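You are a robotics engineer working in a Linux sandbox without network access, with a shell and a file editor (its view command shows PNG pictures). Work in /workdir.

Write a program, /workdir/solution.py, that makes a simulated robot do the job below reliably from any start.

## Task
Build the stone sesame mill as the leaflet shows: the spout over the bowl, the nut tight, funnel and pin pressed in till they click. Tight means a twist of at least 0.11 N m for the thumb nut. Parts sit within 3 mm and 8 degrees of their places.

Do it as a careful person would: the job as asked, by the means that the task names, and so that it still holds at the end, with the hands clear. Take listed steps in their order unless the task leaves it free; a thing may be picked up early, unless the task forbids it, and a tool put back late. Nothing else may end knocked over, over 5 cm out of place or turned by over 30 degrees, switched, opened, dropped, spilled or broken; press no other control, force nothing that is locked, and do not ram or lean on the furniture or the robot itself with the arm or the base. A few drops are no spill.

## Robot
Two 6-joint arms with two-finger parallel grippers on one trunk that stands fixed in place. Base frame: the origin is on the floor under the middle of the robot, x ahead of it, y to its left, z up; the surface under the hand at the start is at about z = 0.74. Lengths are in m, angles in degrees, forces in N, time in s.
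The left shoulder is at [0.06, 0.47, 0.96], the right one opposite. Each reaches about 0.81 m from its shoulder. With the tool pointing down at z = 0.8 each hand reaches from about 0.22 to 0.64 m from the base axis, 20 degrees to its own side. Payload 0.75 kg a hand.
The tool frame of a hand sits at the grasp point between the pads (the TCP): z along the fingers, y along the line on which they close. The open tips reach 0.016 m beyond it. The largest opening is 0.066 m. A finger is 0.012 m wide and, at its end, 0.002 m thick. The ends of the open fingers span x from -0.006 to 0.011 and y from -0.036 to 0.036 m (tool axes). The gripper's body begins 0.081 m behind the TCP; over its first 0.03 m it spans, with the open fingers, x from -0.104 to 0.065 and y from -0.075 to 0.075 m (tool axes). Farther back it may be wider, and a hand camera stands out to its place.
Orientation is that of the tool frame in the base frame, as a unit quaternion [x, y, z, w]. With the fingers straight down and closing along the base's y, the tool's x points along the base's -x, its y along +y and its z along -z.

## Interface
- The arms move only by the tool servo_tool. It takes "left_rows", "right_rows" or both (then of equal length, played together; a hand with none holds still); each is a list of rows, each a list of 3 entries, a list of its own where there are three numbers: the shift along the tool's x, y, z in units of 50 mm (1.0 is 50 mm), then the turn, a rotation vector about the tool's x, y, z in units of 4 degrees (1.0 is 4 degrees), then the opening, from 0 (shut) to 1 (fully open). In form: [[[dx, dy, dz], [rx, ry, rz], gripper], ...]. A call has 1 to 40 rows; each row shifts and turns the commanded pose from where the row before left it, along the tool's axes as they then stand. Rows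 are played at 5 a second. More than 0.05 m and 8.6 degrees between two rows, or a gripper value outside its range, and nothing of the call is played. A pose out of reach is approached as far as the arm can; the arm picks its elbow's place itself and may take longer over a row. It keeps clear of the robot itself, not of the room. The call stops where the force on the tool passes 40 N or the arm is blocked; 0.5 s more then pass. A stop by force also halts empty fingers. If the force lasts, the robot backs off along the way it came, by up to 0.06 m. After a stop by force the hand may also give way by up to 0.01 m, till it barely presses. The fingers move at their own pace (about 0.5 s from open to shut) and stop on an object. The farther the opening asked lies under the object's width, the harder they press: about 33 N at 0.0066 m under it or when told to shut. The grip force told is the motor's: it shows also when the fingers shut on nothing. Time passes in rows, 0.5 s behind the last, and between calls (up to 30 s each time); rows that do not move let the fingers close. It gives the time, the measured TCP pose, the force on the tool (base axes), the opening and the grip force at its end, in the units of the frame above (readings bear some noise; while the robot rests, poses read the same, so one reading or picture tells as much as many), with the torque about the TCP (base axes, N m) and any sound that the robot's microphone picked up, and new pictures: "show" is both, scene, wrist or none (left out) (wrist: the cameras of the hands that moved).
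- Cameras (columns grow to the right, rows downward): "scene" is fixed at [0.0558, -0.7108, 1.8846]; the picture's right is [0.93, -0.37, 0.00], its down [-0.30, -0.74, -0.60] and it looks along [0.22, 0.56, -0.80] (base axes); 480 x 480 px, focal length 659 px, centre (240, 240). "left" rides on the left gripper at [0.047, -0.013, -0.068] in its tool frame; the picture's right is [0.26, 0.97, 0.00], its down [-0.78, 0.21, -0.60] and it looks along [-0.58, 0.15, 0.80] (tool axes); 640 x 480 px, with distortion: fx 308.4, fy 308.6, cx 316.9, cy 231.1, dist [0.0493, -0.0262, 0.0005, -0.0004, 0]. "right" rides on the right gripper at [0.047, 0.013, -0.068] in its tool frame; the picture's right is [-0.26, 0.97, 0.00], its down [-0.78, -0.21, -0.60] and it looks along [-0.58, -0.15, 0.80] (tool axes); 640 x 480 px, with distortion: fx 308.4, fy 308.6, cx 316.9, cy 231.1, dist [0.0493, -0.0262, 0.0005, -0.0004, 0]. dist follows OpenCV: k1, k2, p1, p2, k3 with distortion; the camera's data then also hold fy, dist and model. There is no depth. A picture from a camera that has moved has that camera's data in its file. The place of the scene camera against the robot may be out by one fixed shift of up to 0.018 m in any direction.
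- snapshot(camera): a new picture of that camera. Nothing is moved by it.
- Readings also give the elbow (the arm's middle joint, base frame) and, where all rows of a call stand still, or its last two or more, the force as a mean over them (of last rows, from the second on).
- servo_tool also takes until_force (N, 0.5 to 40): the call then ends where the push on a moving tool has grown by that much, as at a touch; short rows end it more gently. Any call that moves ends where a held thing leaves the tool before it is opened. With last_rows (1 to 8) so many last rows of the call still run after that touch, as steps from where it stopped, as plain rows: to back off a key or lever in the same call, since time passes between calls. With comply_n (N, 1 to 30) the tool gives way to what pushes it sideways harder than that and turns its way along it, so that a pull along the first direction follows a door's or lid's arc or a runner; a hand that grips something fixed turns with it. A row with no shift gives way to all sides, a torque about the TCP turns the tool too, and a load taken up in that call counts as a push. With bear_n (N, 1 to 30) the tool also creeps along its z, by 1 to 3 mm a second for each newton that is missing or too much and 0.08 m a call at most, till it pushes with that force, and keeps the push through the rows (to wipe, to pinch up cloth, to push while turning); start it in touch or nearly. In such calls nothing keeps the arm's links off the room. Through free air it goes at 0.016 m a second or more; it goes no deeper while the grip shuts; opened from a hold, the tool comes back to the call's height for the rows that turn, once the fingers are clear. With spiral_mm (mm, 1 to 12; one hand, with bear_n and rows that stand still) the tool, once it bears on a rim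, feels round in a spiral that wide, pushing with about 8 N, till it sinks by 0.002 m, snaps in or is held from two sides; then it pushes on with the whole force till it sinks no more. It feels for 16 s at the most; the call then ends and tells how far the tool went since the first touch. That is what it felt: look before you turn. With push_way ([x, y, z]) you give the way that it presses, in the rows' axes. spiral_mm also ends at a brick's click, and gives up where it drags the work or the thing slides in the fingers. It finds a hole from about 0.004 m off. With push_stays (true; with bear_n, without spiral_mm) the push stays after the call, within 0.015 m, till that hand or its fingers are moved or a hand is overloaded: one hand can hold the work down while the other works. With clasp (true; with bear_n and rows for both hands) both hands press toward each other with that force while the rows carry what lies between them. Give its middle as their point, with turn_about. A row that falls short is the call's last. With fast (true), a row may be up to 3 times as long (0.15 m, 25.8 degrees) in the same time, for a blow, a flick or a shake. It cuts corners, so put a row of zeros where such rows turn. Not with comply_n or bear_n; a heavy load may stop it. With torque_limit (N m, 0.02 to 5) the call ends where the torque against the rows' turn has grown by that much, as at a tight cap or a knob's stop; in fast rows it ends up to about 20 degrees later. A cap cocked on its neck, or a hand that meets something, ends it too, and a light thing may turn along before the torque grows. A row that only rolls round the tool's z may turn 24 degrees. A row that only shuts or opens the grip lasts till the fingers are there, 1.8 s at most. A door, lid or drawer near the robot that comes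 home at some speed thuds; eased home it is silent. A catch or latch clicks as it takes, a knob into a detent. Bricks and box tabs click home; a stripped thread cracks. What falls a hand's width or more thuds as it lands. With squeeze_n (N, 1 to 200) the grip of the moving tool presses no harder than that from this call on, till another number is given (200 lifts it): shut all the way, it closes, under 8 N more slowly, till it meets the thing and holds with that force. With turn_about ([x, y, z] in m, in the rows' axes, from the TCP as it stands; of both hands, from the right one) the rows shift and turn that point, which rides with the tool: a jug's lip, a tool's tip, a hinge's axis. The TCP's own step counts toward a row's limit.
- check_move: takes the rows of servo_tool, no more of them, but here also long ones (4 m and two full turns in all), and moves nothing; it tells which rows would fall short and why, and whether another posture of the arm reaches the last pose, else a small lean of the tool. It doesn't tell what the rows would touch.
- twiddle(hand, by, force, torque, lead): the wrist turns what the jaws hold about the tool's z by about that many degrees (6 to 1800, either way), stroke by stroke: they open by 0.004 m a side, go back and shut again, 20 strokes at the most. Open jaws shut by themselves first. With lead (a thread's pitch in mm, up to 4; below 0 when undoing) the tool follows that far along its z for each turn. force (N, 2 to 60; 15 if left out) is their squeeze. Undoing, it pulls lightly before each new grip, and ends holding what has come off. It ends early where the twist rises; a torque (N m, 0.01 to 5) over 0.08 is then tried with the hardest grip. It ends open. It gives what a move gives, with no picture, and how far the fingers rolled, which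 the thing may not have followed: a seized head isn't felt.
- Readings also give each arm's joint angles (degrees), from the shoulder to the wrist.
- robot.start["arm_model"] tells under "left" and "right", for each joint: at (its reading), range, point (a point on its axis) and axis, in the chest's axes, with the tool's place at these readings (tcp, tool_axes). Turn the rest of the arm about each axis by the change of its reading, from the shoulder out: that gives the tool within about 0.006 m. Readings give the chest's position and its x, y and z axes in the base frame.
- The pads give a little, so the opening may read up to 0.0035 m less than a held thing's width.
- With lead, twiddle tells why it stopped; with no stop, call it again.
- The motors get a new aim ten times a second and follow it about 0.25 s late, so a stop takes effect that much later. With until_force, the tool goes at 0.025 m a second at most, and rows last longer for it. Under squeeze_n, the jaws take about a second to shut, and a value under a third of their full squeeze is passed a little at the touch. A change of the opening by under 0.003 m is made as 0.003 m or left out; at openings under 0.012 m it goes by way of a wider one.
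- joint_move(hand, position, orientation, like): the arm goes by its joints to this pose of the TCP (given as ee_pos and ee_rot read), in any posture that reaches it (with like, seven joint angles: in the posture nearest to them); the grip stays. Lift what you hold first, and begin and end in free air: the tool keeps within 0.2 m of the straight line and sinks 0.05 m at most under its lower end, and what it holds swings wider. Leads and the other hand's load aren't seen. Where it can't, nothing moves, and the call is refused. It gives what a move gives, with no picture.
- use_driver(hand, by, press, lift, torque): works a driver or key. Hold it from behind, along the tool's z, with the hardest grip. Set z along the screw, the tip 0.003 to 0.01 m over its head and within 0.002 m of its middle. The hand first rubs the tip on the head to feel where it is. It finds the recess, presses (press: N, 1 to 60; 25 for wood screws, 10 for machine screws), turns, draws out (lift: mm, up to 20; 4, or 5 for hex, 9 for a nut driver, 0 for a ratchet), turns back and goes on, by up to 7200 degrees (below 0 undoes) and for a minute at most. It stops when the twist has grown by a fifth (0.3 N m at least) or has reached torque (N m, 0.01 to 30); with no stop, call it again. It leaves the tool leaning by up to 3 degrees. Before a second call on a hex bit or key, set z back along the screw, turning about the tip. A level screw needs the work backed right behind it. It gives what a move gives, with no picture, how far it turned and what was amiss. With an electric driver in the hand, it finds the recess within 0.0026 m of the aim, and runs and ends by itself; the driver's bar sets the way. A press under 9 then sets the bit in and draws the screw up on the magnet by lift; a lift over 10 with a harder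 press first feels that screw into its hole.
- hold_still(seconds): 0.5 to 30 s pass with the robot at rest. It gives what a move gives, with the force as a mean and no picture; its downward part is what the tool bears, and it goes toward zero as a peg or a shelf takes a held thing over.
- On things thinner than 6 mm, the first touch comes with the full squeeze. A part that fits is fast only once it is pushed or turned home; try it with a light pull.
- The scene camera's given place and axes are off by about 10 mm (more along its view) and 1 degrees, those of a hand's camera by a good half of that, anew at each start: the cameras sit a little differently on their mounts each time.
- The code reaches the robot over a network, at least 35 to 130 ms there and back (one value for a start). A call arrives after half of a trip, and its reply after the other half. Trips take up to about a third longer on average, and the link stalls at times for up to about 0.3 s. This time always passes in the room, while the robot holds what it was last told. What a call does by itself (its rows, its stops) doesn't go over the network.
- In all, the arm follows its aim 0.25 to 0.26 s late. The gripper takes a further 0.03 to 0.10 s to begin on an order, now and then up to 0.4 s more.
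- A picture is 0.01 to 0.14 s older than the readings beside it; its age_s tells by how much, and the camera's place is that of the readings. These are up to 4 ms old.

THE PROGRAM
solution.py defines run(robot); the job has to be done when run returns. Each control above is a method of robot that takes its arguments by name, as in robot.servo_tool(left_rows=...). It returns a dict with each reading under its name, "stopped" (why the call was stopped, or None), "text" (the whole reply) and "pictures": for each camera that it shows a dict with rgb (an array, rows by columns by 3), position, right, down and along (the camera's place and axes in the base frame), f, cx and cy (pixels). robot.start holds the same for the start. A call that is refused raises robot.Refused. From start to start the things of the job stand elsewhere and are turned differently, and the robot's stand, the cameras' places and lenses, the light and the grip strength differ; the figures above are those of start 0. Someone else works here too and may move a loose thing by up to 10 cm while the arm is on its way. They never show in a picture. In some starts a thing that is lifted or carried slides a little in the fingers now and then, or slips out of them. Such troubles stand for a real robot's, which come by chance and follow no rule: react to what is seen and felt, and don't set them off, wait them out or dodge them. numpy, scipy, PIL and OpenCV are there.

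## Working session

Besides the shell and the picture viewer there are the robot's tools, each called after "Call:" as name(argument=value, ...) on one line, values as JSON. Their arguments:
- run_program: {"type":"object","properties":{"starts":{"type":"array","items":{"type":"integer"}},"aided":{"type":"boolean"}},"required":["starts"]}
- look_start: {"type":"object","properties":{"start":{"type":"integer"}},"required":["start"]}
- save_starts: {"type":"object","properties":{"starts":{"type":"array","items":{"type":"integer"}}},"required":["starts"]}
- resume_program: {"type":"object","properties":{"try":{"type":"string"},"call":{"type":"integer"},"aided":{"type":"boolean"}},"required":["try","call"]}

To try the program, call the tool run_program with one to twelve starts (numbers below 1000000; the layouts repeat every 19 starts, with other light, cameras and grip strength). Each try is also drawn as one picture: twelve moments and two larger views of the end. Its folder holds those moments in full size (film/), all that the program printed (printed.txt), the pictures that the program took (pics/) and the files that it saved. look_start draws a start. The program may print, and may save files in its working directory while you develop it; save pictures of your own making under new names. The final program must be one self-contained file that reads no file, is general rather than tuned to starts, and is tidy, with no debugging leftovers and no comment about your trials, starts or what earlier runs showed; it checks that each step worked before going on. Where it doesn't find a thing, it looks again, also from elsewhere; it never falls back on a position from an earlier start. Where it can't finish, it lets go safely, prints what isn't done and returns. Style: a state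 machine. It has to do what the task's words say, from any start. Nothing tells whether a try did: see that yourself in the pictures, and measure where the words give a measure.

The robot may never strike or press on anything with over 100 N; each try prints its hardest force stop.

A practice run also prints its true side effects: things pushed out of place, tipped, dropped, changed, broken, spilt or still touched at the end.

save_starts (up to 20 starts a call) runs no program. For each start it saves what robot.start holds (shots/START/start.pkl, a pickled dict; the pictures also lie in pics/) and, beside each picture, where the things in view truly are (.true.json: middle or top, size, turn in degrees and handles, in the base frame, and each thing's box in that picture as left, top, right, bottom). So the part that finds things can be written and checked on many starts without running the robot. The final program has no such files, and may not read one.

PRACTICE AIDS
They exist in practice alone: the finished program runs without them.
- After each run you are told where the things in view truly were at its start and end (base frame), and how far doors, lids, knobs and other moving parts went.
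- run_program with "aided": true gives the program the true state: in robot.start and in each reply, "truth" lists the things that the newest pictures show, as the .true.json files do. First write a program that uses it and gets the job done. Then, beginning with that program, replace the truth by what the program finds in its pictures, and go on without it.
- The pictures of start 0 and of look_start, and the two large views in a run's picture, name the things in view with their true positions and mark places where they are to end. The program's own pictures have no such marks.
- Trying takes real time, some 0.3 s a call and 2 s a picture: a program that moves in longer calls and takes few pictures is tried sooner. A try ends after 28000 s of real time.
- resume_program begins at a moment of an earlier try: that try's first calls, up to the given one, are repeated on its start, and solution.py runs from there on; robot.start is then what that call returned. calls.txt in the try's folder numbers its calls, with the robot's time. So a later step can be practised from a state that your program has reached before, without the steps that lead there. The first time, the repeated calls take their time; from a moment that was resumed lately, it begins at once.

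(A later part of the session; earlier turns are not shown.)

```bash
cd /workdir && cat src/80_build.py | head -420
```

```text
# ---------------------------------------------------------------- the job

@dataclass(frozen=True)
class Seat:
    """Where a part belongs: on which thing and how far along that one's x and z. From `entry` above that place
    it slides on, and its opening catches within `play`; from `ready` above it, it can be let go (all in mm)."""
    on: Kind
    x: float
    z: float
    entry: float
    play: float
    ready: float = 3.5


# In the leaflet's order. The base's x, and the runner's once it is on, point toward the bowl.
SEATS = {
    bowl: Seat(base, 110, 22, 5, 1.8),
    pan: Seat(base, 0, 66, 106, 3.5),
    bed: Seat(base, 0, 80, 92, 3.5),
    runner: Seat(base, 0, 104, 68, 3.2),
    collar: Seat(runner, 0, 42, 26, 3.0),
    nut: Seat(runner, 0, 55.3, 13.4, 1.8, 10),
    funnel: Seat(runner, -36, 16.3, 12, 1.8, 8.5),
    pin: Seat(runner, 36, 16.1, 13.5, 1.8, 10.5),
    grip: Seat(pin, 0, 16, 40, 2.2),
}
RIDERS = (funnel, pin, grip)
# By how much the runner may seem to be turned, when that is told by each of these parts.
SLACK = {runner: 1.6, pin: 2.5, grip: 4.5}
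THREAD_PITCH = 1.25 * MM
TIGHT = 0.11  # N m
PUSHES = (4, 8, 11, 14, 17, 20, 23, 26)  # N
PATIENCE = 7  # troubles with one part before it is given up
SPOUT_TRUST = 1.0  # how much the place where the spout should be is favoured
CEILING = 1.01  # a hand that backs off rises no higher
LIFTING_REACH = 0.61  # how far from its shoulder an arm lifts a stone
# Where to try in turn, in units of a seat's play: along the hand camera's line of sight and across it.
PROBES = [(0, 0), (0, 0), (1, 0), (-1, 0), (0, 1), (0, -1), (2, 0), (-2, 0), (1, 1), (-1, -1), (1, -1), (-1, 1), (0, 0)]


class State(Enum):
    SURVEY = auto()
    FIND_MILL = auto()
    CHOOSE = auto()
    LOCATE = auto()
    PLAN = auto()
    AIM = auto()
    PICK = auto()
    CARRY = auto()
    STEER = auto()
    ENTER = auto()
    LOWER = auto()
    PUSH = auto()
    PRESS = auto()
    RELEASE = auto()
    ALIGN = auto()
    TIGHTEN = auto()
    VERIFY = auto()
    RECOVER = auto()
    FINISH = auto()


class Builder(Worker):
    """The state machine. Each state is the method of its name and returns the next state."""

    def __init__(self, robot):
        super().__init__(robot)
        self.robot, self.built, self.shut_in, self.mill_moved = robot, [], list(SEATS), False
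        self.kind, self.move, self.arm = None, None, self.arms[0]
        self.alignments, self.after_aligning = 0, State.VERIFY
        self.clicks_before, self.tight_at, self.detours = 0, None, Counter()

    def run(self, state=State.SURVEY):
        """Pictures that show too little can make a reckoning fail outright; that is a trouble like any other."""
        while state is not None:
            plog(state.name, self.kind.name if self.kind else '', 'n', self.robot.n, 't %.0f' % (time.time() - T0))  # DEV
            checkpoint(self, state)  # DEV
            try:
                state = getattr(self, state.name.lower())()
            except (Trouble, self.robot.Refused, ValueError, LookupError, cv2.error) as trouble:
                plog('TROUBLE', trouble if isinstance(trouble, Trouble) else 'BUG ' + __import__('traceback').format_exc())  # DEV
                print(f"Trouble in step {state.name} ({self.kind.name if self.kind else 'table'}): {trouble}")
                self.troubles[self.kind] += 1
                self.mill_moved |= state in (State.ALIGN, State.TIGHTEN, State.PRESS, State.VERIFY)
                state = None if state is State.FINISH else State.RECOVER

    # ---- helpers

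    def clicks(self):
        return sum(arm.clicks for arm in self.arms)

    def clicked(self):
        """Whether the part is one that clicks in, and has done so since it was picked up."""
        return self.kind in PRESSES and self.clicks() > self.clicks_before

    def seat(self, kind):
        seat = SEATS[kind]
        carrier = self.scene.poses[seat.on] if seat.on in [base] + self.built else self.seat(seat.on)
        return carrier @ upright([seat.x * MM, 0, seat.z * MM])

    def foresight(self, kind):
        """A planner for the scene as it will be when a part's turn has come."""
        scene = self.scene
        for part in itertools.takewhile(lambda part: part is not kind, SEATS):
            scene = scene.supposing(part, self.seat(part))
        return Planner(self.arms, scene)

    def gets_shut_in(self, kind):
        """Whether the growing mill would keep the hands from a part that they can still take."""
        if kind not in self.scene.poses or self.troubles[kind] > PATIENCE / 2:
            return False
        pose = self.scene.poses[kind]
        now, later = (planner.options(kind, pose).max() for planner in (self.planner, self.foresight(kind)))
        return later < min(now - 0.3, 2.0) and now > 0

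    def turned_by(self, kind):
        """How far a part is turned about the vertical from the way it belongs."""
        return wrapped(bearing(self.seat(kind).R.T @ self.scene.poses[kind].R[:, 0]), kind.period)

    def spout_astray(self):
        return self.kind is pan and abs(self.turned_by(pan)) > 45

    def askew(self, slack):
        """Whether the runner needs turning, and a hand can do that."""
        turned = abs(self.turned_by(runner)) > slack + 0.15 * self.alignments
        return turned and self.alignments < 14 and self.planner.stroke(runner) is not None

    def shift_mill(self, kind, pose):
        """Puts one piece of the mill at a pose in the scene, and with it the rest. The runner turns by itself."""
        poses = self.scene.poses
        change, shift = pose @ poses[kind].inverse(), pose.p - poses[kind].p
        for piece in [base] + self.built:
            rides = kind is base or (kind is runner and piece in RIDERS)
            poses[piece] = change @ poses[piece] if rides else poses[piece].moved(shift)
        poses[kind] = pose

    def find_base(self, views):
        """Finds the base in pictures of the whole table; returns close ones of it."""
        self.scene.poses.setdefault(base, upright([0, 0, 0]))
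        poses = Finder(views, {}).find(base, self.scene.table)
        if not poses:
            raise Trouble("the base isn't found")
        self.shift_mill(base, poses[0])
        spindle, wishes = poses[0].place([0, 0, 0.11]), [(-35, 15), (0, 32), (35, 15)]
        return [view for arm in self.arms[::-1] for view in self.look(arm, spindle, 0.19, wishes)]

    def watch_mill(self):
        """Makes sure that the idle hand's camera shows the base in its place; the other arm may hide much of it."""
        fit = self.refit(base, [self.partner(self.arm).snapshot()], freedom(3, 1, 0.2, 2))
        self.mill_moved = not convincing(fit, -0.03 - 0.05 * self.troubles[self.kind])
        if self.mill_moved:
            raise Trouble("the base isn't where it was")

    def holding(self):
        return self.move is not None and self.move.held is not None and self.move.arm.width > 4 * MM

    def held_fast(self):
        """Whether the part in the fingers is on its seat and has clicked in or keeps the hand from rising."""
        seated = np.linalg.norm((self.arm.pose @ self.move.held).p - self.seat(self.kind).p) < 8 * MM
        return seated and (self.clicked() or self.arm.adrift or self.arm.lag[2] < -0.012)

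    def swivelled(self):
        """Measures how the part lies in the fingers, unless they hide it; tells whether it has turned much in them."""
        move, taken = self.move, self.move.taken
        if not self.holding():
            raise Trouble(f"the {self.kind.name} has left the fingers")
        view = move.arm.snapshot()
        fit, slid = fit_in_hand(self.kind, taken, view)
        plog('   in hand sup %.2f/%.2f' % (fit.support, slid.support), (taken.p * 1e3).round(1), 'moved', ((fit.pose.p - taken.p) * 1e3).round(1), turn_of(fit.pose.R @ taken.R.T).round(1), 'wide', ((slid.pose.p - taken.p) * 1e3).round(1), turn_of(slid.pose.R @ taken.R.T).round(1), 'w %.1f' % (move.arm.width * 1e3), 'n', fit.count, slid.count)  # DEV
        if slid.evidence > max(fit.support + 0.08, 0.3):
            move.taken, fit = slid.pose, slid
        KEEP.append((self.kind, view.tool @ fit.pose, [view]))  # DEV
        move.held = fit.pose
        if move.to_seat and fit.count and not convincing(fit, 0.06):
            raise Trouble(f"the {self.kind.name} has slid in the fingers")
        return angle_between(fit.pose.axis, taken.axis) > 12

    def tipped(self):
        """Whether the held part has come to lean, as it does when one side of its foot is held up."""
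        view = self.arm.snapshot()
        self.move.held = self.move.taken = fit_in_hand(self.kind, self.move.held, view)[1].pose
        return angle_between((view.tool @ self.move.held).axis, UP) > 2.4

    def drawn_in(self, tool):
        """Slides a stone that lies too far off to be lifted toward the shoulder; gives the tool's pose after that."""
        pose = self.scene.poses[self.kind]
        way = (SHOULDER[self.arm.side] - pose.p) * [1, 1, 0]
        too_far = self.kind in (bed, runner) and np.linalg.norm(way) > LIFTING_REACH
        if too_far and self.scene.hover(self.kind, pose) < 5 * MM:
            tool = tool.moved(way - LIFTING_REACH * unit(way))
            self.arm.glide(tool.moved(0.014 * UP), step=0.004)
        return tool

    def height(self):
        """How far the held part is above its goal."""
        return ((self.move.arm.pose @ self.move.held).p - self.move.goal.p)[2]

    def above(self, height):
        """The tool pose that holds the part so far above its goal."""
        way = self.move.goal.axis if self.move.to_seat else UP
        return self.move.goal.moved(height * way) @ self.move.held.inverse()

    def wiggle(self, height):
        """Rocks the part about its axis and round a small circle while leading it down to a height."""
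        move, postures = self.move, []
        for phase in np.linspace(0, 2 * np.pi, 25):
            shift = about_z(np.degrees(3 * phase)) @ [1.5 * MM * np.sin(phase / 2), 0, height]
            part = move.goal @ upright(shift, 4 * np.sin(2 * phase))
            postures.append(move.arm.joints_for(part @ move.held.inverse()))
        move.arm.follow(postures)

    def reach_for(self, kind, arm, grasp, hold):
        """Brings the open fingers to a part where it sits on the mill. If it shows badly, the runner is gone by."""
        pose, self.arm, arm.opening = self.scene.poses[kind], arm, hold.opening
        self.travel(arm, arm.joints_for((pose @ grasp).moved(0.04 * UP)))
        views = [arm.snapshot()]
        for seen in (kind, runner):
            fit = self.refit(seen, views, freedom(1, 1.5, 0.1, 0.1), 2)
            if seen is not pin and fit.count > 20:
                break
        if not convincing(fit):
            raise Trouble(f"the {seen.name} isn't where it was")
        self.scene.poses[kind] = pose.moved(fit.pose.p - self.scene.poses[seen].p)
        arm.come_down(self.scene.poses[kind] @ grasp, (1.2 if hold.plunge else 1.8) * MM)

    def push_down(self, tool, depth, stray):
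        """Pushes down from a tool pose harder and harder, till it clicks or the tool has sunk or strayed too far."""
        arm, sag = self.arm, self.arm.sag
        for push in PUSHES:
            gone, force = arm.pose.p - tool.p, arm.reply[arm.side + "_force"][2]
            if self.clicked() or -gone[2] > depth or np.hypot(*gone[:2]) > stray or force > 31:
                break
            sways = [about_z(phase) @ [1.5 * MM, 0, 0] for phase in range(0, 360, 45) if push > 16] + [np.zeros(3)]
            arm.follow([arm.joints_for(tool.moved(sway + min(gone[2], 0) * UP)) for sway in sways], push=push, rest=2)
            arm.sag = arm.sag - 0.6 * (arm.q - arm.goal) * WRIST
            st(arm, 'push %d sunk %.1f' % (push, -gone[2] * 1e3))  # DEV
        arm.sag = sag

    def let_go(self, rise=0.04):
        self.arm.load = 0.0
        if not self.arm.opening:
            self.arm.grip(self.arm.width + 0.0123)
        self.arm.glide(self.arm.pose.moved(rise * UP), rest=0)

    def get_clear(self):
        """Opens and raises the hand if it is shut or close to something."""
        arm = self.arm
        if not arm.opening or self.scene.clearance(arm.tool_at([arm.q]), hand_cloud(arm.width))[0] < 0.015:
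            self.let_go()

    def securing(self):
        """The state that follows once the part is on its seat."""
        if self.kind is nut and not self.tight_at:
            return State.TIGHTEN
        return State.PRESS if self.kind in PRESSES and not self.clicked() else State.VERIFY

    def fit_on_seat(self, views, heights):
        """Fits the part at these heights over its seat. The pin may lean there while it is loose."""
        kind, seat = self.kind, self.seat(self.kind)
        leans = [np.eye(3)] + [turn(about_z(heading) @ [11, 0, 0]) for heading in range(0, 360, 60) if kind is pin]
        starts = [seat.turned(lean, seat.p + 2 * MM * UP).moved(height * UP) for height in heights for lean in leans]
        spread, others = freedom(1.5, 3, 3 if kind is pin else 2, 2), self.others(kind, seat)
        fit = max((fit_shape(kind.shape, start, in_room(views), spread, others) for start in starts),
                  key=lambda fit: fit.support)
        plog('   on seat sup %.2f' % fit.support, ((fit.pose.p - seat.p) * 1e3).round(1), 'tilt %.1f' % angle_between(fit.pose.axis, UP))  # DEV
        KEEP.append((kind, fit.pose, views))  # DEV
        return fit

    def inspect_seat(self):
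        """The part's pose if it is on its seat or has got stuck above it, else None."""
        kind, seat, entry = self.kind, self.seat(self.kind), SEATS[self.kind].entry * MM
        views = self.close_ups = self.look_at(self.arm, kind, seat.moved(0.3 * entry * UP), 20)
        fit = self.fit_on_seat(views, np.arange(0, entry, 6 * MM))
        if not convincing(fit, self.doubt(kind)):
            return None
        if kind.period:
            return oriented(kind, fit.pose, in_room(views), self.others(kind, seat), SPOUT_TRUST)
        return squared(kind, fit.pose)

    def put_aside(self):
        """Changes the move to end where the part was taken or on free ground, but not where it has just failed.
        If the part lies too badly in the fingers to be set down upright, the hand goes down as it was meant to."""
        kind, move, origin = self.kind, self.move, self.scene.poses[self.kind]
        places = [origin] if self.scene.hover(kind, origin) < 5 * MM else []
        places += self.planner.stopovers(kind, [self.arm])
        places = [place for place in places if move.to_seat or np.linalg.norm(place.p - move.goal.p) > 0.03]
        for held, place in itertools.product((move.held, move.grasp.inverse()), places):
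            tool = self.planner.leaving(kind, self.arm, held, place)
            if tool is not None:
                goal = tool @ move.held
                self.move = replace(move, goal=goal.moved(max(-self.scene.hover(kind, goal), 0) * UP), to_seat=False)
                return State.CARRY
        raise Trouble(f"the {kind.name} can't be put down")

    # ---- states

    def survey(self):
        """Calibrates the arms from pictures of the table and finds the things on it."""
        for arm in self.arms:
            arm.errors = np.zeros_like(arm.errors)
        scene, views = self.scene, self.overview()
        calibrate(self.arms, views, 10)
        miss, _ = calibrate(self.arms, views, 0.7)
        if miss > 0.6:
            raise Trouble("the pictures don't agree with each other")
        for arm in self.arms:
            arm.cast = colour_cast([view for view in views if view.arm is arm])
        scene.map_table(Mosaic(views, TABLE_TOP, CELL))
        close = self.find_base(views)
        _, marks = calibrate(self.arms, views + close, 0.7)
        self.shift_mill(base, self.refit(base, close, freedom(2, 2, 0.3, 1), 2).pose)
        dumpviews('survey.pkl', self.arms, views + close, points=marks)  # DEV
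        if not all(convincing(self.refit(base, [view], freedom(1, 1, 0.2, 0.5))) for view in close):
            raise Trouble("the base isn't where it was")
        scene.map_clutter(marks)
        finder = Finder(views, {})
        for kind in FIXED[1:] + LOOSE:
            finder.boards = scene.boards
            for pose in finder.find(kind, scene.room_for(kind))[:1]:
                scene.poses[kind] = squared(kind, pose)
            plog('   find', kind.name, finder.log, TRUTH.get(TN.get(kind), {}).get('centre'))  # DEV
        return State.CHOOSE

    def find_mill(self):
        """Looks for the base anew. Found just where it was, it may be largely hidden."""
        last, close = self.scene.poses[base], self.find_base(self.overview())
        fit = self.refit(base, close, freedom(2, 1, 0.2, 1), 2)
        if not convincing(fit, -0.1 * (np.linalg.norm(fit.pose.p - last.p) < 3 * MM)):
            self.shift_mill(base, last)
            raise Trouble("the base isn't found")
        self.shift_mill(base, fit.pose)
        self.mill_moved = False
        return State.CHOOSE

    def choose(self):
        """Goes by the leaflet's order, but first takes out of the way what would get shut in."""
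        self.shut_in = [kind for kind in self.shut_in if self.gets_shut_in(kind)]
        self.kind, self.move = next((kind for kind in self.shut_in + list(SEATS) if kind not in self.built), None), None
        if self.kind is None or self.troubles[self.kind] > PATIENCE:
            return State.FINISH
        return State.FIND_MILL if self.mill_moved else State.LOCATE

    def locate(self):
        """Finds out just how the part lies, wherever it has got to."""
        kind, last, seat, pose = self.kind, self.scene.poses.get(self.kind), self.seat(self.kind), None
        if last is None or np.hypot(*(last.p - seat.p)[:2]) < 0.02:
            pose = self.inspect_seat()
        on_seat, pose = pose is not None, pose or self.search(kind, self.move and self.move.arm)
        if pose is None:
            self.mill_moved = True
            raise Trouble(f"the {kind.name} isn't found")
        self.scene.poses[kind] = pose
        down = on_seat and ((pose.p - seat.p)[2] < SEATS[kind].ready * MM or self.clicked())
        return self.securing() if down and kind is not bowl and not self.spout_astray() else State.PLAN

    def plan(self):
        """Chooses arm and grasp. An arm grasps best what it has seen itself."""
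        self.planner.whim = 0.1 * self.troubles[self.kind]
        later = self.foresight(self.kind) if self.kind in self.shut_in else None
        again, self.move = self.move is not None, self.planner.move(self.kind, self.seat(self.kind), later)
        if self.move is None:
            raise Trouble(f"no grasp takes the {self.kind.name} to its place")
        plog('   move %.1f' % self.move.worth, self.move.arm.side, self.move.to_seat, 'lean %.0f' % angle_between(self.move.grasp.axis, -UP), (self.move.grasp.p * 1e3).round(1))  # DEV
        self.arm = self.move.arm
        if self.close_ups[0].arm is not self.arm and not again:
            return State.LOCATE
        return State.AIM if self.move.to_seat else State.PICK

    def aim(self):
        """Measures the seat with the camera of the hand that will bring the part."""
        kind, move, carrier = self.kind, self.move, SEATS[self.kind].on
        spin = self.seat(kind).inverse() @ move.goal
        target = (kind, move.goal) if kind is bowl else (carrier, self.scene.poses[carrier])
        spread = freedom(2, 1, 1.5 if carrier is pin else 0.2, 4 if carrier is runner else 1)
        fit = self.refit(carrier, self.look_at(move.arm, *target, 18), spread, 2)
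        if not convincing(fit):
            self.mill_moved = True
            raise Trouble(f"the {carrier.name} isn't where it was")
        self.shift_mill(carrier, fit.pose)
        move.goal = self.seat(kind) @ spin
        plog('   runner turned by %.1f' % self.turned_by(runner)) if carrier is runner else None  # DEV
        if kind in PRESSES and not self.troubles[kind] and self.askew(2.3):
            self.after_aligning = State.PLAN
            return State.ALIGN
        return State.PICK

    def pick(self):
        kind, move, hold = self.kind, self.move, HOLDS[self.kind]
        arm, pose = move.arm, self.scene.poses[kind]
        rise, arm.opening = self.planner.rise(kind, pose), hold.opening
        self.travel(arm, arm.joints_for((pose @ move.grasp).moved((rise + 0.012) * UP)))
        self.watch_mill()
        arm.glide((pose @ move.grasp).moved(0.032 * UP))
        arm.learn(0.55)
        view = arm.snapshot()
        fit = self.refit(kind, [view], freedom(1.5, 0.7, 0.5, 1))
        shift = np.linalg.norm(fit.pose.p - pose.p)
        if not convincing(fit, 0.7 * self.doubt(kind)) or shift > 4 * MM:
            raise Trouble(f"the {kind.name} isn't where it was")
        views = [view] + [seen for seen in self.close_ups if seen.arm is arm and shift < 2 * MM]
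        tool = self.refit(kind, views, freedom(1.5, 0.7, 0.5, 2)).pose @ move.grasp
        arm.come_down(tool, 1.8 * MM)
        view = arm.snapshot()
        taken = view.tool.inverse() @ self.refit(kind, [view] + views, freedom(1.5, 0.7, 0.5, 2)).pose
        arm.grip(0.0, hold.squeeze)
        st(arm, 'shut')  # DEV
        if not max(hold.width - 8 * MM, 4 * MM) < arm.width < hold.width + 4 * MM:
            raise Trouble(f"the fingers missed the {kind.name}")
        move.held = move.taken = taken.moved([0, -taken.place(move.grasp.p * UP)[1], 0])
        arm.load, self.clicks_before = hold.weight, self.clicks()
        arm.glide(self.drawn_in(tool).moved(rise * UP), rest=2)
        return State.STEER if self.swivelled() else State.CARRY

    def carry(self):
        """Brings the part over its goal."""
        kind, arm = self.kind, self.move.arm
        rise = self.planner.rise(kind, self.move.goal) + 0.008
        self.travel(arm, arm.joints_for(self.above(rise)), kind, self.move.held)
        st(arm, 'over')  # DEV
        if self.swivelled():
```

```bash
cd /workdir && sed -n 420,700p src/80_build.py
```

```text
        if self.swivelled():
            return State.STEER
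        if not self.move.to_seat:
            return State.LOWER
        self.watch_mill()
        return State.ENTER

    def steer(self):
        """Fits the end of the move to the way in which the part has come to lie in the fingers."""
        self.troubles[self.kind] += 1
        tool = self.planner.leaving(self.kind, self.arm, self.move.held, self.move.goal)
        if tool is None or self.troubles[self.kind] > PATIENCE:
            raise Trouble(f"the {self.kind.name} has swivelled in the fingers")
        self.move.goal = tool @ self.move.held
        return State.CARRY

    def enter(self):
        """Feels for the seat's opening, a little to one side after another, till the part slides on.
        The bowl's seat is too shallow to be felt for sure; so in the end the bowl is put down anyway, and looked at."""
        kind, move, arm = self.kind, self.move, self.move.arm
        entry, play, goal = SEATS[kind].entry * MM, SEATS[kind].play * MM, move.goal
        sight = about_z(bearing(goal.p - (arm.pose @ arm.camera_mount()).p))
        for count, (along, across) in enumerate(PROBES, 1):
            move.goal = goal.moved(sight @ [along * play, across * play, 0])
            arm.come_down(self.above(entry + 5 * MM), 0.7 * play)
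            arm.glide(self.above(entry - (8 + arm.load) * MM), step=0.003, push=1.5)
            slid_on = not (kind is bowl and self.tipped()) and self.height() < entry - 3.8 * MM
            st(arm, 'probe %d %d h %.1f tilt %.1f truth %s' % (along, across, self.height() * 1e3, angle_between((arm.pose @ move.held).axis, UP), TRUTH.get(TN[kind], {}).get('centre')))  # DEV
            if slid_on or (kind is bowl and count == len(PROBES)):
                return State.RELEASE if kind in (bowl, nut) else State.LOWER
            arm.glide(self.above(entry + 0.03))
            move.goal = goal
            if self.swivelled():
                return State.STEER
        raise Trouble(f"the {kind.name} doesn't go on")

    def lower(self):
        """Leads the part down till it rests, rocking it where it catches."""
        arm, stuck = self.move.arm, 0
        ready = (SEATS[self.kind].ready if self.move.to_seat else Seat.ready) * MM
        while self.height() > (ready - 0.5 * MM if stuck else 1 * MM) and stuck < 3:
            before = self.height()
            if stuck and self.move.to_seat:
                self.wiggle(max(before - 0.016, ready - 0.0115))
            else:
                arm.glide(self.above(max(before - 0.022, ready - 0.0085)), step=0.004)
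            stuck = stuck + 1 if before - self.height() < 2 * MM else 0
            st(arm, 'h %.1f stuck %d' % (self.height() * 1e3, stuck))  # DEV
        return State.PUSH if self.kind is pin and self.move.to_seat else State.RELEASE

    def push(self):
        """Let go, the pin would stand loose; so it is pushed home at once, as far as the fingers hold on it."""
        self.push_down(self.above(self.height()), self.height() + 2 * MM, 3.3 * MM)
        st(self.arm, 'pushed h %.1f' % (self.height() * 1e3))  # DEV
        return State.RELEASE

    def release(self):
        kind, move, arm = self.kind, self.move, self.move.arm
        place = Pose(self.seat(kind).p, move.goal.R) if move.to_seat else move.goal
        self.scene.poses[kind] = place.moved(max(self.height(), 0) * UP)
        arm.load = 0.0
        arm.relax(self.above(self.height() - 1 * MM))
        st(arm, 'eased')  # DEV
        move.held = None
        self.let_go(self.planner.rise(kind, move.goal))
        if move.to_seat:
            return self.securing()
        self.detours[kind] += 1
        if self.detours[kind] > PATIENCE:
            raise Trouble(f"the {kind.name} gets no nearer to its place")
        return State.CHOOSE

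    def align(self):
        """Turns the runner by its boss toward where the hole for the pin faces the bowl."""
        self.alignments += 1
        pose, (arm, run) = self.scene.poses[runner], self.planner.stroke(runner)
        span = max(10 * (len(run.p) - 1), 5)
        angle = np.clip(self.turned_by(runner), -span, span)
        grasp = run[round((span - angle) / 20)]
        self.reach_for(runner, arm, grasp, HOLDS[runner])
        arm.grip(0.0, 20)
        arc = [self.scene.poses[runner].spun(-part) for part in np.linspace(0, angle, int(abs(angle) / 5) + 2)]
        arm.follow([arm.joints_for(step @ grasp) for step in arc], twist=-0.1 * np.sign(angle), rest=2)
        st(arm, 'aligned by %.1f' % angle)  # DEV
        self.scene.poses[runner] = pose
        self.shift_mill(runner, Pose(pose.p, arc[-1].R))
        self.let_go()
        return self.after_aligning

    def press(self):
        """Sets a stiff arm on the part, holds it upright and pushes till it clicks."""
        kind, hold = self.kind, PRESSES[self.kind]
        band = hold.spots[0][0] * MM * UP * (kind is pin)
        self.scene.poses[kind] = Pose(self.scene.poses[kind].place(band) - band, self.seat(kind).R)
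        arm, grasp = self.planner.pressing(kind)
        plog('   pressing', arm.side, 'lean %.0f' % angle_between(grasp.axis, -UP), arm.joints_for(self.scene.poses[self.kind] @ grasp).round(0))  # DEV
        self.reach_for(kind, arm, grasp, hold)
        tool = self.scene.poses[kind] @ grasp
        if hold.squeeze:
            arm.grip(0.0, hold.squeeze)
            if arm.width < 0.5 * hold.width:
                raise Trouble(f"the fingers missed the {kind.name}")
            fit = self.fit_on_seat([arm.snapshot()], [7 * MM])
            if convincing(fit, SMALL_DOUBT):
                tool = arm.pose.turned(swing(fit.pose.axis, UP), fit.pose.place(4 * MM * UP))
        tool = tool.moved(-hold.plunge * UP)
        arm.glide(tool, step=0.002)
        self.push_down(tool, 0.012, 5.5 * MM)
        arm.relax(arm.pose)
        self.let_go()
        if not self.clicked():
            raise Trouble(f"the {kind.name} doesn't click")
        return State.VERIFY

    def tighten(self):
        """Runs the nut down stroke by stroke till it has twice borne well over the twist asked for.

        The twist is what the hand reads beyond its friction at the same point of a free stroke; the first is made
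        with open fingers. Their squeeze is raised only as far as needed, so that they slip before the mill turns along.
        """
        arm, run = self.planner.stroke(nut) or (None, None)
        if arm is None:
            raise Trouble("no hand can turn the thumb nut")
        self.reach_for(nut, arm, run[0], HOLDS[nut])
        plog('   stroke', arm.side, len(run.p))  # DEV
        pose, floor, step = self.scene.poses[nut], self.seat(nut).p[2], THREAD_PITCH / len(HEADINGS)
        friction, stalls, squeeze, due = defaultdict(list), [0.0, 0.0], 0.0, pose.p[2] + 1.5 * MM
        while squeeze < 50:
            height, postures, stalled = min(pose.p[2], due) - floor, list(arm.joints_for(pose @ run)), False
            twists = []  # DEV
            for reached in range(2, len(postures), 2):
                arm.follow(postures[reached - 1:reached + 1], push=1.5)
                reading = arm.reply[arm.side + "_moment"][2]
                friction[reached] += [reading] * int(not squeeze or height > 3 * MM)
                twist = reading - np.median(friction[reached])
                twists.append(round(float(twist), 2))  # DEV
                if twist > 0.08 and height <= 3 * MM:
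                    stalls, stalled = sorted(stalls + [twist]), True
                    break
            st(arm, 'stroke h %.2f %s squeeze %.0f grip %s yaw %s' % (height * 1e3, twists, squeeze, arm.reply[arm.side + '_finger_force'], TRUTH.get('thumb nut', {}).get('yaw')))  # DEV
            if stalls[-2] > (1.6 if squeeze < 28 else 1.15) * TIGHT:
                self.tight_at = stalls[-2]
                self.let_go()
                return State.VERIFY
            sunk = step * reached * (squeeze and not stalled)
            pose, due = pose.moved(-sunk * UP * (pose.p[2] > floor)), due - max(sunk, step * len(postures) / 2)
            arm.grip(HOLDS[nut].opening)
            arm.follow(list(arm.joints_for(pose @ run))[reached::-1], rest=2)
            arm.learn(0.4)
            self.scene.poses[nut] = pose
            seen = self.refit(nut, [arm.snapshot()], freedom(0.6, 1.2, 0.1, 0.1))
            if not convincing(seen):
                raise Trouble("the thumb nut isn't on the spindle")
            pose = pose.moved(0.4 * (seen.pose.p - pose.p) * UP)
            squeeze = 8 if height > 5.5 * MM else max(11, squeeze * (1.17 if stalled or height < 1 * MM else 1))
            arm.grip(0.0, squeeze)
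        raise Trouble("the thumb nut doesn't come tight")

    def verify(self):
        """Looks whether the part sits in its place. The runner's turn is told by its marks, later by its riders."""
        kind, poses, seat = self.kind, self.scene.poses, self.seat(self.kind)
        poses[kind] = Pose(seat.p, poses[kind].R) if kind is runner else seat
        views = self.look_at(self.arm, kind, seat, 25)
        if kind in (bowl, pin):
            self.shift_mill(SEATS[kind].on, self.refit(SEATS[kind].on, views, freedom(1.5, 1.5, 0.2, 0.5)).pose)
            poses[kind] = seat = self.seat(kind)
        spread = freedom(2 if kind is pin else 1.5, 3, 3 if kind in (bowl, grip) else 1.5, 3)
        guesses = [seat.turned(about_z(angle), poses[runner].p) for angle in (-7, 7) if kind in RIDERS]
        fit = max((self.refit(kind, views, spread, 2, guess) for guess in [poses[kind]] + guesses),
                  key=lambda fit: fit.support)
        truth_rel(self, [kind, runner] if kind in (nut, funnel, pin, grip) else [kind])  # DEV
        if not convincing(fit):
            raise Trouble(f"the {kind.name} isn't seen in its place")
        if kind in RIDERS:
            angle = bearing(middle_of(kind, fit.pose) - poses[runner].p) - bearing(seat.p - poses[runner].p)
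            self.shift_mill(runner, poses[runner].spun(angle))
            poses[kind] = seat = self.seat(kind)
        if kind in (pan, runner):
            seen = oriented(kind, fit.pose, in_room(views), self.others(kind, seat), SPOUT_TRUST)
            poses[kind] = seat.spun(bearing(seat.R.T @ seen.R[:, 0]))
        shift, tilt = np.linalg.norm(fit.pose.p - seat.p), angle_between(fit.pose.axis, seat.axis)
        if shift > (2.9 if kind is bowl else 3.6) * MM or tilt > (2.2 if kind is bowl else 7) or self.spout_astray():
            raise Trouble(f"the {kind.name} isn't in its place")
        plog('   turned by %.1f' % self.turned_by(pan if kind is pan else runner)) if kind in (pan, runner) + RIDERS else None  # DEV
        if kind in SLACK and self.askew(SLACK[kind]):
            self.after_aligning = State.VERIFY
            return State.ALIGN
        self.built.append(kind)
        return State.CHOOSE

    def recover(self):
        """Gets the hand clear after a trouble, putting down what it holds, and takes the step up again."""
        kind, move, arm = self.kind, self.move, self.arm
        if kind is None or self.troubles[kind] > PATIENCE + 4:
            return State.FINISH if self.troubles[kind] > PATIENCE else State.SURVEY
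        if self.holding() and not self.held_fast():
            rise = min(self.planner.rise(kind, arm.pose @ move.held), CEILING - arm.pose.p[2])
            arm.glide(arm.pose.moved(max(rise, 0) * UP))
            return State.RECOVER if self.held_fast() else self.put_aside()
        if move is not None and move.held is not None:
            lost, move.held = arm.pose @ move.held, None
            self.scene.poses[kind] = lost.moved(-self.scene.hover(kind, lost) * UP)
            arm.relax(arm.pose)
        self.get_clear()
        return State.CHOOSE

    def finish(self):
        """Sets down whatever is still held, gets the hands clear and tells what is left undone."""
        missing = [kind.name for kind in SEATS if kind not in self.built]
        if runner in self.built and abs(self.turned_by(runner)) > 6:
            missing.append("turning the runner stone's hole for the pin toward the bowl")
        if missing:
            print(f"Not done: {', '.join(missing)}.")
        else:
            print(f"The mill is built. The thumb nut bore {self.tight_at:.2f} N m; funnel and pin clicked.")
        if self.holding():
            drop = self.scene.hover(self.kind, self.arm.pose @ self.move.held)
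            with suppress(Stopped):
                self.arm.glide(self.arm.pose.moved(-drop * UP), until_force=15)
        with suppress(Stopped):
            self.get_clear()
        for arm in self.arms * 3:
            with suppress(Stopped):
                self.park(arm)
        truth_rel(self, list(SEATS))  # DEV
```

```bash
cd /workdir && cat src/20_arm.py
```

```text
# ---------------------------------------------------------------- one arm

FULL_OPENING = 0.066
CAMERA_PLACE = {"left": np.array([0.0475, -0.0126, -0.0678]), "right": np.array([0.0475, 0.0126, -0.0678])}
MIRROR = {"left": np.ones(6), "right": np.array([-1, 1, 1, -1, 1, -1])}
WRIST = np.array([0, 0, 0, 1, 1, 1])
STIFFNESS = np.array([43.0, 265.0, 227.0, 42.0, 37.0, 10.4])  # N m per radian
FRICTION = np.array([0.13, 0.65, 0.28, 0.12, 0.12, 0.10])  # how far a joint trails its aim


def camera_axes(picture):
    axes = np.array([picture["right"], picture["down"], picture["along"]]).T
    return Rotation.from_matrix(axes).as_matrix()


class Arm:
    """Moves one arm in true coordinates, making up for its soft joints and their friction.

    `errors` holds six joint offsets, the camera's shift (mm) and turn on its mount, and the shoulder's
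    shift (mm). `q` is the joint vector read and `goal` the one wanted; `aim` is the one commanded,
    which lies beyond it by the `sag` learnt so far and by the friction on each joint's `way`.
    """

    def __init__(self, robot, side):
        self.robot, self.side = robot, side
        self.errors, self.sag, self.way = np.zeros(15), np.zeros(6), np.zeros(6)
        self.opening, self.load, self.clicks, self.adrift, self.cast = FULL_OPENING, 0.0, 0, True, None
        self.read(robot.start)
        self.aim = self.goal = self.q
        picture, tool = robot.start["pictures"][side], forward(side, self.q)
        self.mount = Pose(CAMERA_PLACE[side], tool.R.T @ camera_axes(picture))
        self.picture_shift = picture["position"] - tool.place(self.mount.p)

    def read(self, reply):
        """The joint readings tell the tool's turn best, the tool's reading its place."""
        self.reply = reply
        angles = np.array(reply[self.side + "_joint angles"])[[0, 1, 3, 4, 5, 6]] * MIRROR[self.side] * MIRROR["right"]
        self.q = inverse(self.side, Pose(np.array(reply[self.side + "_ee_pos"]), forward(self.side, angles).R))
        self.width = reply[self.side + "_gripper_width"]
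        self.clicks += bool(re.search("heard:.*(snap|click)", reply["text"]))

    def tool_at(self, q, errors=None):
        errors = self.errors if errors is None else errors
        return forward(self.side, q + errors[:6]).moved(errors[12:] * MM)

    def camera_mount(self, errors=None):
        errors = self.errors if errors is None else errors
        return Pose(self.mount.p + errors[6:9] * MM, turn(errors[9:12]) @ self.mount.R)

    def joints_for(self, pose):
        return inverse(self.side, pose.moved(-self.errors[12:] * MM)) - self.errors[:6]

    @property
    def pose(self):
        return self.tool_at(self.q)

    @property
    def lag(self):
        """How far the tool is from where it is wanted."""
        return self.pose.p - self.tool_at(self.goal).p

    def snapshot(self):
        return View(self, self.robot.snapshot(camera=self.side)["pictures"][self.side])

    def between(self, start, end):
        """Joint vectors on the straight way in joint space, close enough together to be rows."""
        for count in itertools.count(1):
            postures = np.linspace(start, end, count + 1)
            if row_shares(forward(self.side, postures)).max() < 1:
                return list(postures[1:])

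    def send(self, aims, **options):
        poses = [forward(self.side, q) for q in [self.aim] + aims]
        steps = [a.inverse() @ b for a, b in zip(poses, poses[1:])]
        rows = [[(s.p / 0.05).tolist(), (turn_of(s.R) / 4).tolist(), self.opening / FULL_OPENING] for s in steps]
        self.read(self.robot.servo_tool(**{self.side + "_rows": rows}, **options))
        self.aim = self.q if self.reply["stopped"] else aims[-1]

    def play(self, aims, **options):
        """Sends joint aims as rows. Where they lead out of reach, the arm goes back the way it came."""
        aims = [q for start, end in zip([self.aim] + aims, aims) for q in self.between(start, end)]
        for first in range(0, len(aims), 40):
            start, batch = self.aim, aims[first:first + 40]
            self.send(batch, **options)
            reason = self.reply["stopped"]
            if not reason and "out of reach" in self.reply["text"]:
                reason = "out of reach"
                self.send(batch[-2::-1] + [start])
            if reason:
                self.goal, self.adrift = self.q, True
                self.learn(1.0)
                raise Stopped(f"the {self.side} arm was stopped: {reason}")

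    def give(self, q, push=0.0, twist=0.0):
        """How far the joints yield as the tool bears its load, pushes down (N) and twists about the vertical (N m)."""
        return np.degrees(jacobian(self.side, q) @ [0, 0, self.load - push, 0, 0, twist] / STIFFNESS)

    def follow(self, postures, rest=1, push=0.0, twist=0.0, **options):
        """Leads the joints through the postures, then rests for some rows."""
        aims, last = [], self.goal
        for q in postures:
            moving = np.abs(q - last) > 0.035
            self.way, last = np.where(moving, np.sign(q - last), self.way), np.where(moving, q, last)
            aims.append(q + self.sag + self.way * FRICTION + self.give(q, push, twist))
        self.goal = postures[-1]
        self.play(aims + aims[-1:] * rest, **options)

    def learn(self, share=0.8):
        """Takes a share of what the joints miss their goal by as sag; only true in free air."""
        self.sag += share * (self.aim - self.q - self.way * FRICTION - self.give(self.goal) - self.sag)

    def glide(self, pose, step=0.008, **options):
        """Moves the tool on a straight line."""
        start = self.tool_at(self.goal)
        count = int(max(np.linalg.norm(pose.p - start.p) / step, np.linalg.norm(turn_of(pose.R @ start.R.T)) / 4)) + 1
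        self.follow([self.joints_for(start.toward(pose, (k + 1) / count)) for k in range(count)], **options)

    def relax(self, pose):
        """Aims at a pose close to the present one without reversing the joints' friction."""
        self.goal = self.joints_for(pose)
        self.follow([self.goal])

    def come_down(self, pose, tolerance):
        """Lowers the tool to a pose in free air. Joints at rest stick, so the aim is corrected on the way."""
        for attempt in range(4):
            if attempt:
                self.glide(pose.moved(0.026 * UP), rest=0)
            for height in (0.014, 0.0):
                self.glide(pose.moved(height * UP), step=0.004)
                self.learn(0.55)
                st(self, 'down %.0f' % (height * 1e3))  # DEV
            aside, under = np.hypot(*self.lag[:2]), abs(self.lag[2])
            if aside < tolerance * (1 + attempt / 4) and under < (1.5 + attempt / 2 + self.load) * MM:
                return

    def grip(self, opening, squeeze=200.0):
        self.opening = float(np.clip(opening, 0.0, FULL_OPENING))
        self.play([self.aim] * 4, squeeze_n=squeeze)

    def anchor(self):
        """Makes the commanded pose known again after a stop has changed it."""
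        pose, self.adrift = forward(self.side, self.aim), False
        with suppress(self.robot.Refused):
            self.read(self.robot.joint_move(hand=self.side, position=pose.p.tolist(),
                                            orientation=Rotation.from_matrix(pose.R).as_quat().tolist()))
            self.sag = np.zeros(6)
```

```bash
cd /workdir && for s in 104 105 106 107; do echo == $s; grep -h "stroke" runs/042_start$s/log.txt | cut -c1-230 | tail -7; done; echo; cat runs/043_start116/printed.txt; ls runs/043_start116
```

```text
== 104
      stroke h 1.06 [0.01, 0.02, 0.05, 0.03, 0.08, -0.02] squeeze 13 grip 11.4 yaw 120.0 lag [-0.   0.7 -1.1] dq [-0.26  0.06 -0.21  1.08  0.16 -1.56] F [-16.6, 12.1, 1.4] M [-0.08, -0.39, 0.15] w 29.0 n 520
      stroke h 0.59 [0.08, 0.16] squeeze 13 grip 11.7 yaw 83.0 lag [ 0.5 -0.4  0.8] dq [-0.02  0.09 -0.33  0.07  0.3  -1.5 ] F [10.3, -14.2, 0.8] M [0.36, 0.11, 0.19] w 29.0 n 526
      stroke h 0.51 [0.14] squeeze 15 grip 14.9 yaw 79.0 lag [-0.1 -0.3  0.4] dq [ 0.03  0.05 -0.22 -0.29  0.22 -0.69] F [11.7, -16.0, 1.1] M [0.35, 0.06, 0.24] w 29.0 n 531
      stroke h 0.39 [0.14] squeeze 18 grip 17.7 yaw 79.0 lag [ 0.3 -0.2 -0.4] dq [ 0.08  0.12 -0.18 -0.28  0.08 -0.32] F [10.0, -14.5, 0.3] M [0.4, 0.07, 0.24] w 29.0 n 536
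      stroke h 0.38 [0.15] squeeze 21 grip 21.2 yaw 79.0 lag [-0.  -0.4 -0.1] dq [-0.14  0.33 -0.6   0.21  0.78 -1.57] F [10.8, -14.5, -0.3] M [0.34, 0.09, 0.25] w 29.0 n 541
      stroke h 0.35 [0.14] squeeze 24 grip 21.6 yaw 79.0 lag [ 0.  -0.1  0.8] dq [-0.02 -0.07 -0.01  0.07  0.01 -1.1 ] F [11.0, -16.0, 0.9] M [0.4, 0.03, 0.24] w 29.0 n 546
      stroke h 0.35 [0.22] squeeze 28 grip 28.2 yaw 79.0 lag [ 0.1 -0.3 -0.7] dq [ 0.02  0.11 -0.08 -0.1  -0.02 -1.57] F [12.4, -15.9, -0.3] M [0.42, 0.1, 0.32] w 29.0 n 551
== 105
      stroke h 2.30 [-0.01, 0.04, -0.03, -0.01, -0.01, 0.08] squeeze 11 grip 9.7 yaw 129.0 lag [-0.6 -1.1  1. ] dq [-0.19  0.1  -0.46  0.33  0.26  0.18] F [-13.4, 9.1, 2.7] M [-0.04, -0.31, 0.29] w 29.3 n 448
      stroke h 1.93 [0.04, 0.05, 0.03, 0.02, -0.01, -0.02] squeeze 11 grip 8.7 yaw 10.0 lag [-0.6 -0.5  0.3] dq [-0.19 -0.34  0.47  0.33 -0.53  0.07] F [-11.7, 8.3, 0.8] M [-0.1, -0.22, 0.19] w 29.4 n 458
      stroke h 1.58 [-0.01, 0.0, 0.05, -0.02, -0.02, -0.02] squeeze 11 grip 10.4 yaw -111.0 lag [ 0.1  0.2 -0.2] dq [-0.03  0.12 -0.26  0.23  0.22  0.56] F [-13.4, 9.1, 1.2] M [-0.09, -0.36, 0.19] w 29.3 n 468
      stroke h 1.16 [0.03, 0.0, 0.06, -0.07, -0.01, 0.01] squeeze 11 grip 9.2 yaw 128.0 lag [-0.4 -0.4  0.2] dq [-0.22  0.03 -0.3   0.63  0.15  0.15] F [-12.7, 9.4, -0.4] M [-0.23, -0.4, 0.22] w 29.4 n 478
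      stroke h 0.74 [-0.02, 0.03, 0.04, 0.02, 0.02, 0.08] squeeze 11 grip 8.9 yaw 20.0 lag [-0.1 -0.3 -0.7] dq [-0.16  0.31 -0.65  0.58  0.45 -0.14] F [-14.1, 11.2, 0.5] M [-0.28, -0.3, 0.29] w 28.7 n 488
      stroke h 0.21 [0.3] squeeze 13 grip 11.4 yaw 8.0 lag [ 1.7 -0.3 -0.1] dq [-0.02  0.55 -0.96  0.21  0.88 -1.88] F [6.9, -14.9, 1.4] M [0.33, 0.06, 0.51] w 28.9 n 493
      stroke h 0.22 [0.39] squeeze 15 grip 14.3 yaw 8.0 lag [ 4.8 -0.5 -0.6] dq [ 0.35  0.66 -0.97  0.06  0.12 -1.77] F [13.5, -22.5, -2.3] M [0.31, -0.05, 0.6] w 28.6 n 498
== 106
      stroke h 2.22 [-0.02, -0.04, 0.04, 0.02, 0.01, 0.05] squeeze 11 grip 9.1 yaw -99.0 lag [-0.2 -1.2  0.6] dq [-0.11  0.62 -1.36  0.21  0.93  0.3 ] F [-13.9, 9.4, 0.9] M [-0.25, -0.11, 0.25] w 28.6 n 444
      stroke h 1.80 [0.0, 0.0, -0.05, -0.01, -0.02, -0.01] squeeze 11 grip 9.2 yaw 141.0 lag [-0.1 -0.8  0.6] dq [-0.08  0.79 -1.71  0.34  1.29  0.1 ] F [-14.7, 8.6, 0.6] M [-0.26, -0.15, 0.19] w 28.6 n 454
      stroke h 1.35 [-0.02, 0.0, 0.01, -0.03, -0.02, -0.02] squeeze 11 grip 8.9 yaw 21.0 lag [-0.4 -1.2  0.1] dq [-0.18  0.61 -1.32  0.44  0.89  0.3 ] F [-12.5, 7.4, 1.1] M [-0.01, -0.28, 0.18] w 28.6 n 464
      stroke h 0.96 [-0.02, 0.03, 0.0, 0.0, 0.02, 0.01] squeeze 11 grip 9.5 yaw -99.0 lag [-0.3 -0.9 -0.2] dq [-0.08  0.84 -1.62  0.25  1.24  0.35] F [-13.9, 7.8, -0.1] M [-0.24, -0.13, 0.21] w 28.6 n 474
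      stroke h 0.60 [0.02, 0.01, 0.04, -0.01, -0.01, 0.13] squeeze 13 grip 11.4 yaw 142.0 lag [-0.1 -0.7 -0.2] dq [-0.02  0.73 -1.36  0.09  1.07  0.23] F [-13.9, 8.3, 0.7] M [-0.05, -0.24, 0.33] w 28.6 n 484
      stroke h 0.41 [0.27] squeeze 15 grip 16.5 yaw 128.0 lag [ 1.6 -0.4  1.3] dq [ 0.09  0.15 -0.5  -0.06  0.24 -0.98] F [7.4, -15.2, 0.9] M [0.29, 0.01, 0.44] w 28.9 n 489
      stroke h 0.32 [0.2] squeeze 18 grip 17.9 yaw 129.0 lag [ 3.9 -1.   0.5] dq [ 0.25  0.6  -1.12 -0.13  0.34 -0.64] F [11.9, -18.4, -1.1] M [0.22, -0.09, 0.37] w 28.6 n 494
== 107
      stroke h 2.15 [-0.02, 0.02, -0.01, -0.03, 0.01, 0.02] squeeze 11 grip 9.1 yaw 34.0 lag [-1.1 -1.5  0. ] dq [-0.3  -0.07  0.04  0.34 -0.18 -0.33] F [-14.7, 7.9, 0.1] M [0.0, -0.36, 0.13] w 28.7 n 437
      stroke h 1.76 [0.01, 0.01, 0.05, 0.0, -0.03, 0.02] squeeze 11 grip 9.3 yaw -86.0 lag [-1.3 -1.6 -0.2] dq [-0.32 -0.   -0.04  0.34 -0.07 -0.15] F [-15.3, 9.8, -0.4] M [-0.09, -0.36, 0.13] w 28.7 n 447
      stroke h 1.36 [0.04, 0.0, -0.03, 0.0, -0.03, -0.02] squeeze 11 grip 9.2 yaw 154.0 lag [-0.9 -0.3 -1.5] dq [-0.3   0.09 -0.09  0.77  0.07 -0.5 ] F [-16.0, 9.8, -0.3] M [-0.03, -0.37, 0.09] w 28.7 n 457
      stroke h 0.91 [-0.03, 0.03, 0.02, 0.02, -0.02, 0.03] squeeze 11 grip 9.7 yaw 35.0 lag [-1.4 -1.6 -0.5] dq [-0.47 -0.2   0.26  0.77 -0.48 -0.8 ] F [-14.2, 8.1, -0.5] M [-0.08, -0.28, 0.14] w 28.7 n 467
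      stroke h 0.53 [-0.01, 0.01, 0.0, 0.02, 0.05, 0.2] squeeze 13 grip 12.0 yaw -84.0 lag [-1.2 -1.4 -0.8] dq [-0.34 -0.25  0.51  0.38 -0.71 -1.47] F [-14.5, 8.1, 0.2] M [-0.03, -0.37, 0.31] w 28.7 n 477
      stroke h 0.45 [0.15] squeeze 15 grip 15.1 yaw -91.0 lag [ 0.1 -0.  -1.6] dq [ 0.05  0.36 -0.43 -0.29  0.43 -1.07] F [9.2, -13.4, 1.6] M [0.27, 0.06, 0.29] w 29.0 n 482
      stroke h 0.35 [0.26] squeeze 18 grip 16.4 yaw -91.0 lag [-0.2  0.1  0. ] dq [-0.14  0.21 -0.37  0.28  0.6  -2.12] F [10.2, -13.7, 2.7] M [0.24, 0.09, 0.39] w 29.0 n 487

Trouble in step PICK (runner stone): the left arm was stopped: stopped in row 7 (left hand): the held thing left the tool; the commanded pose is now the measured one
The mill is built. The thumb nut bore 0.13 N m; funnel and pin clicked.
calls.txt
film
film.png
pics
printed.txt
solution.py
```

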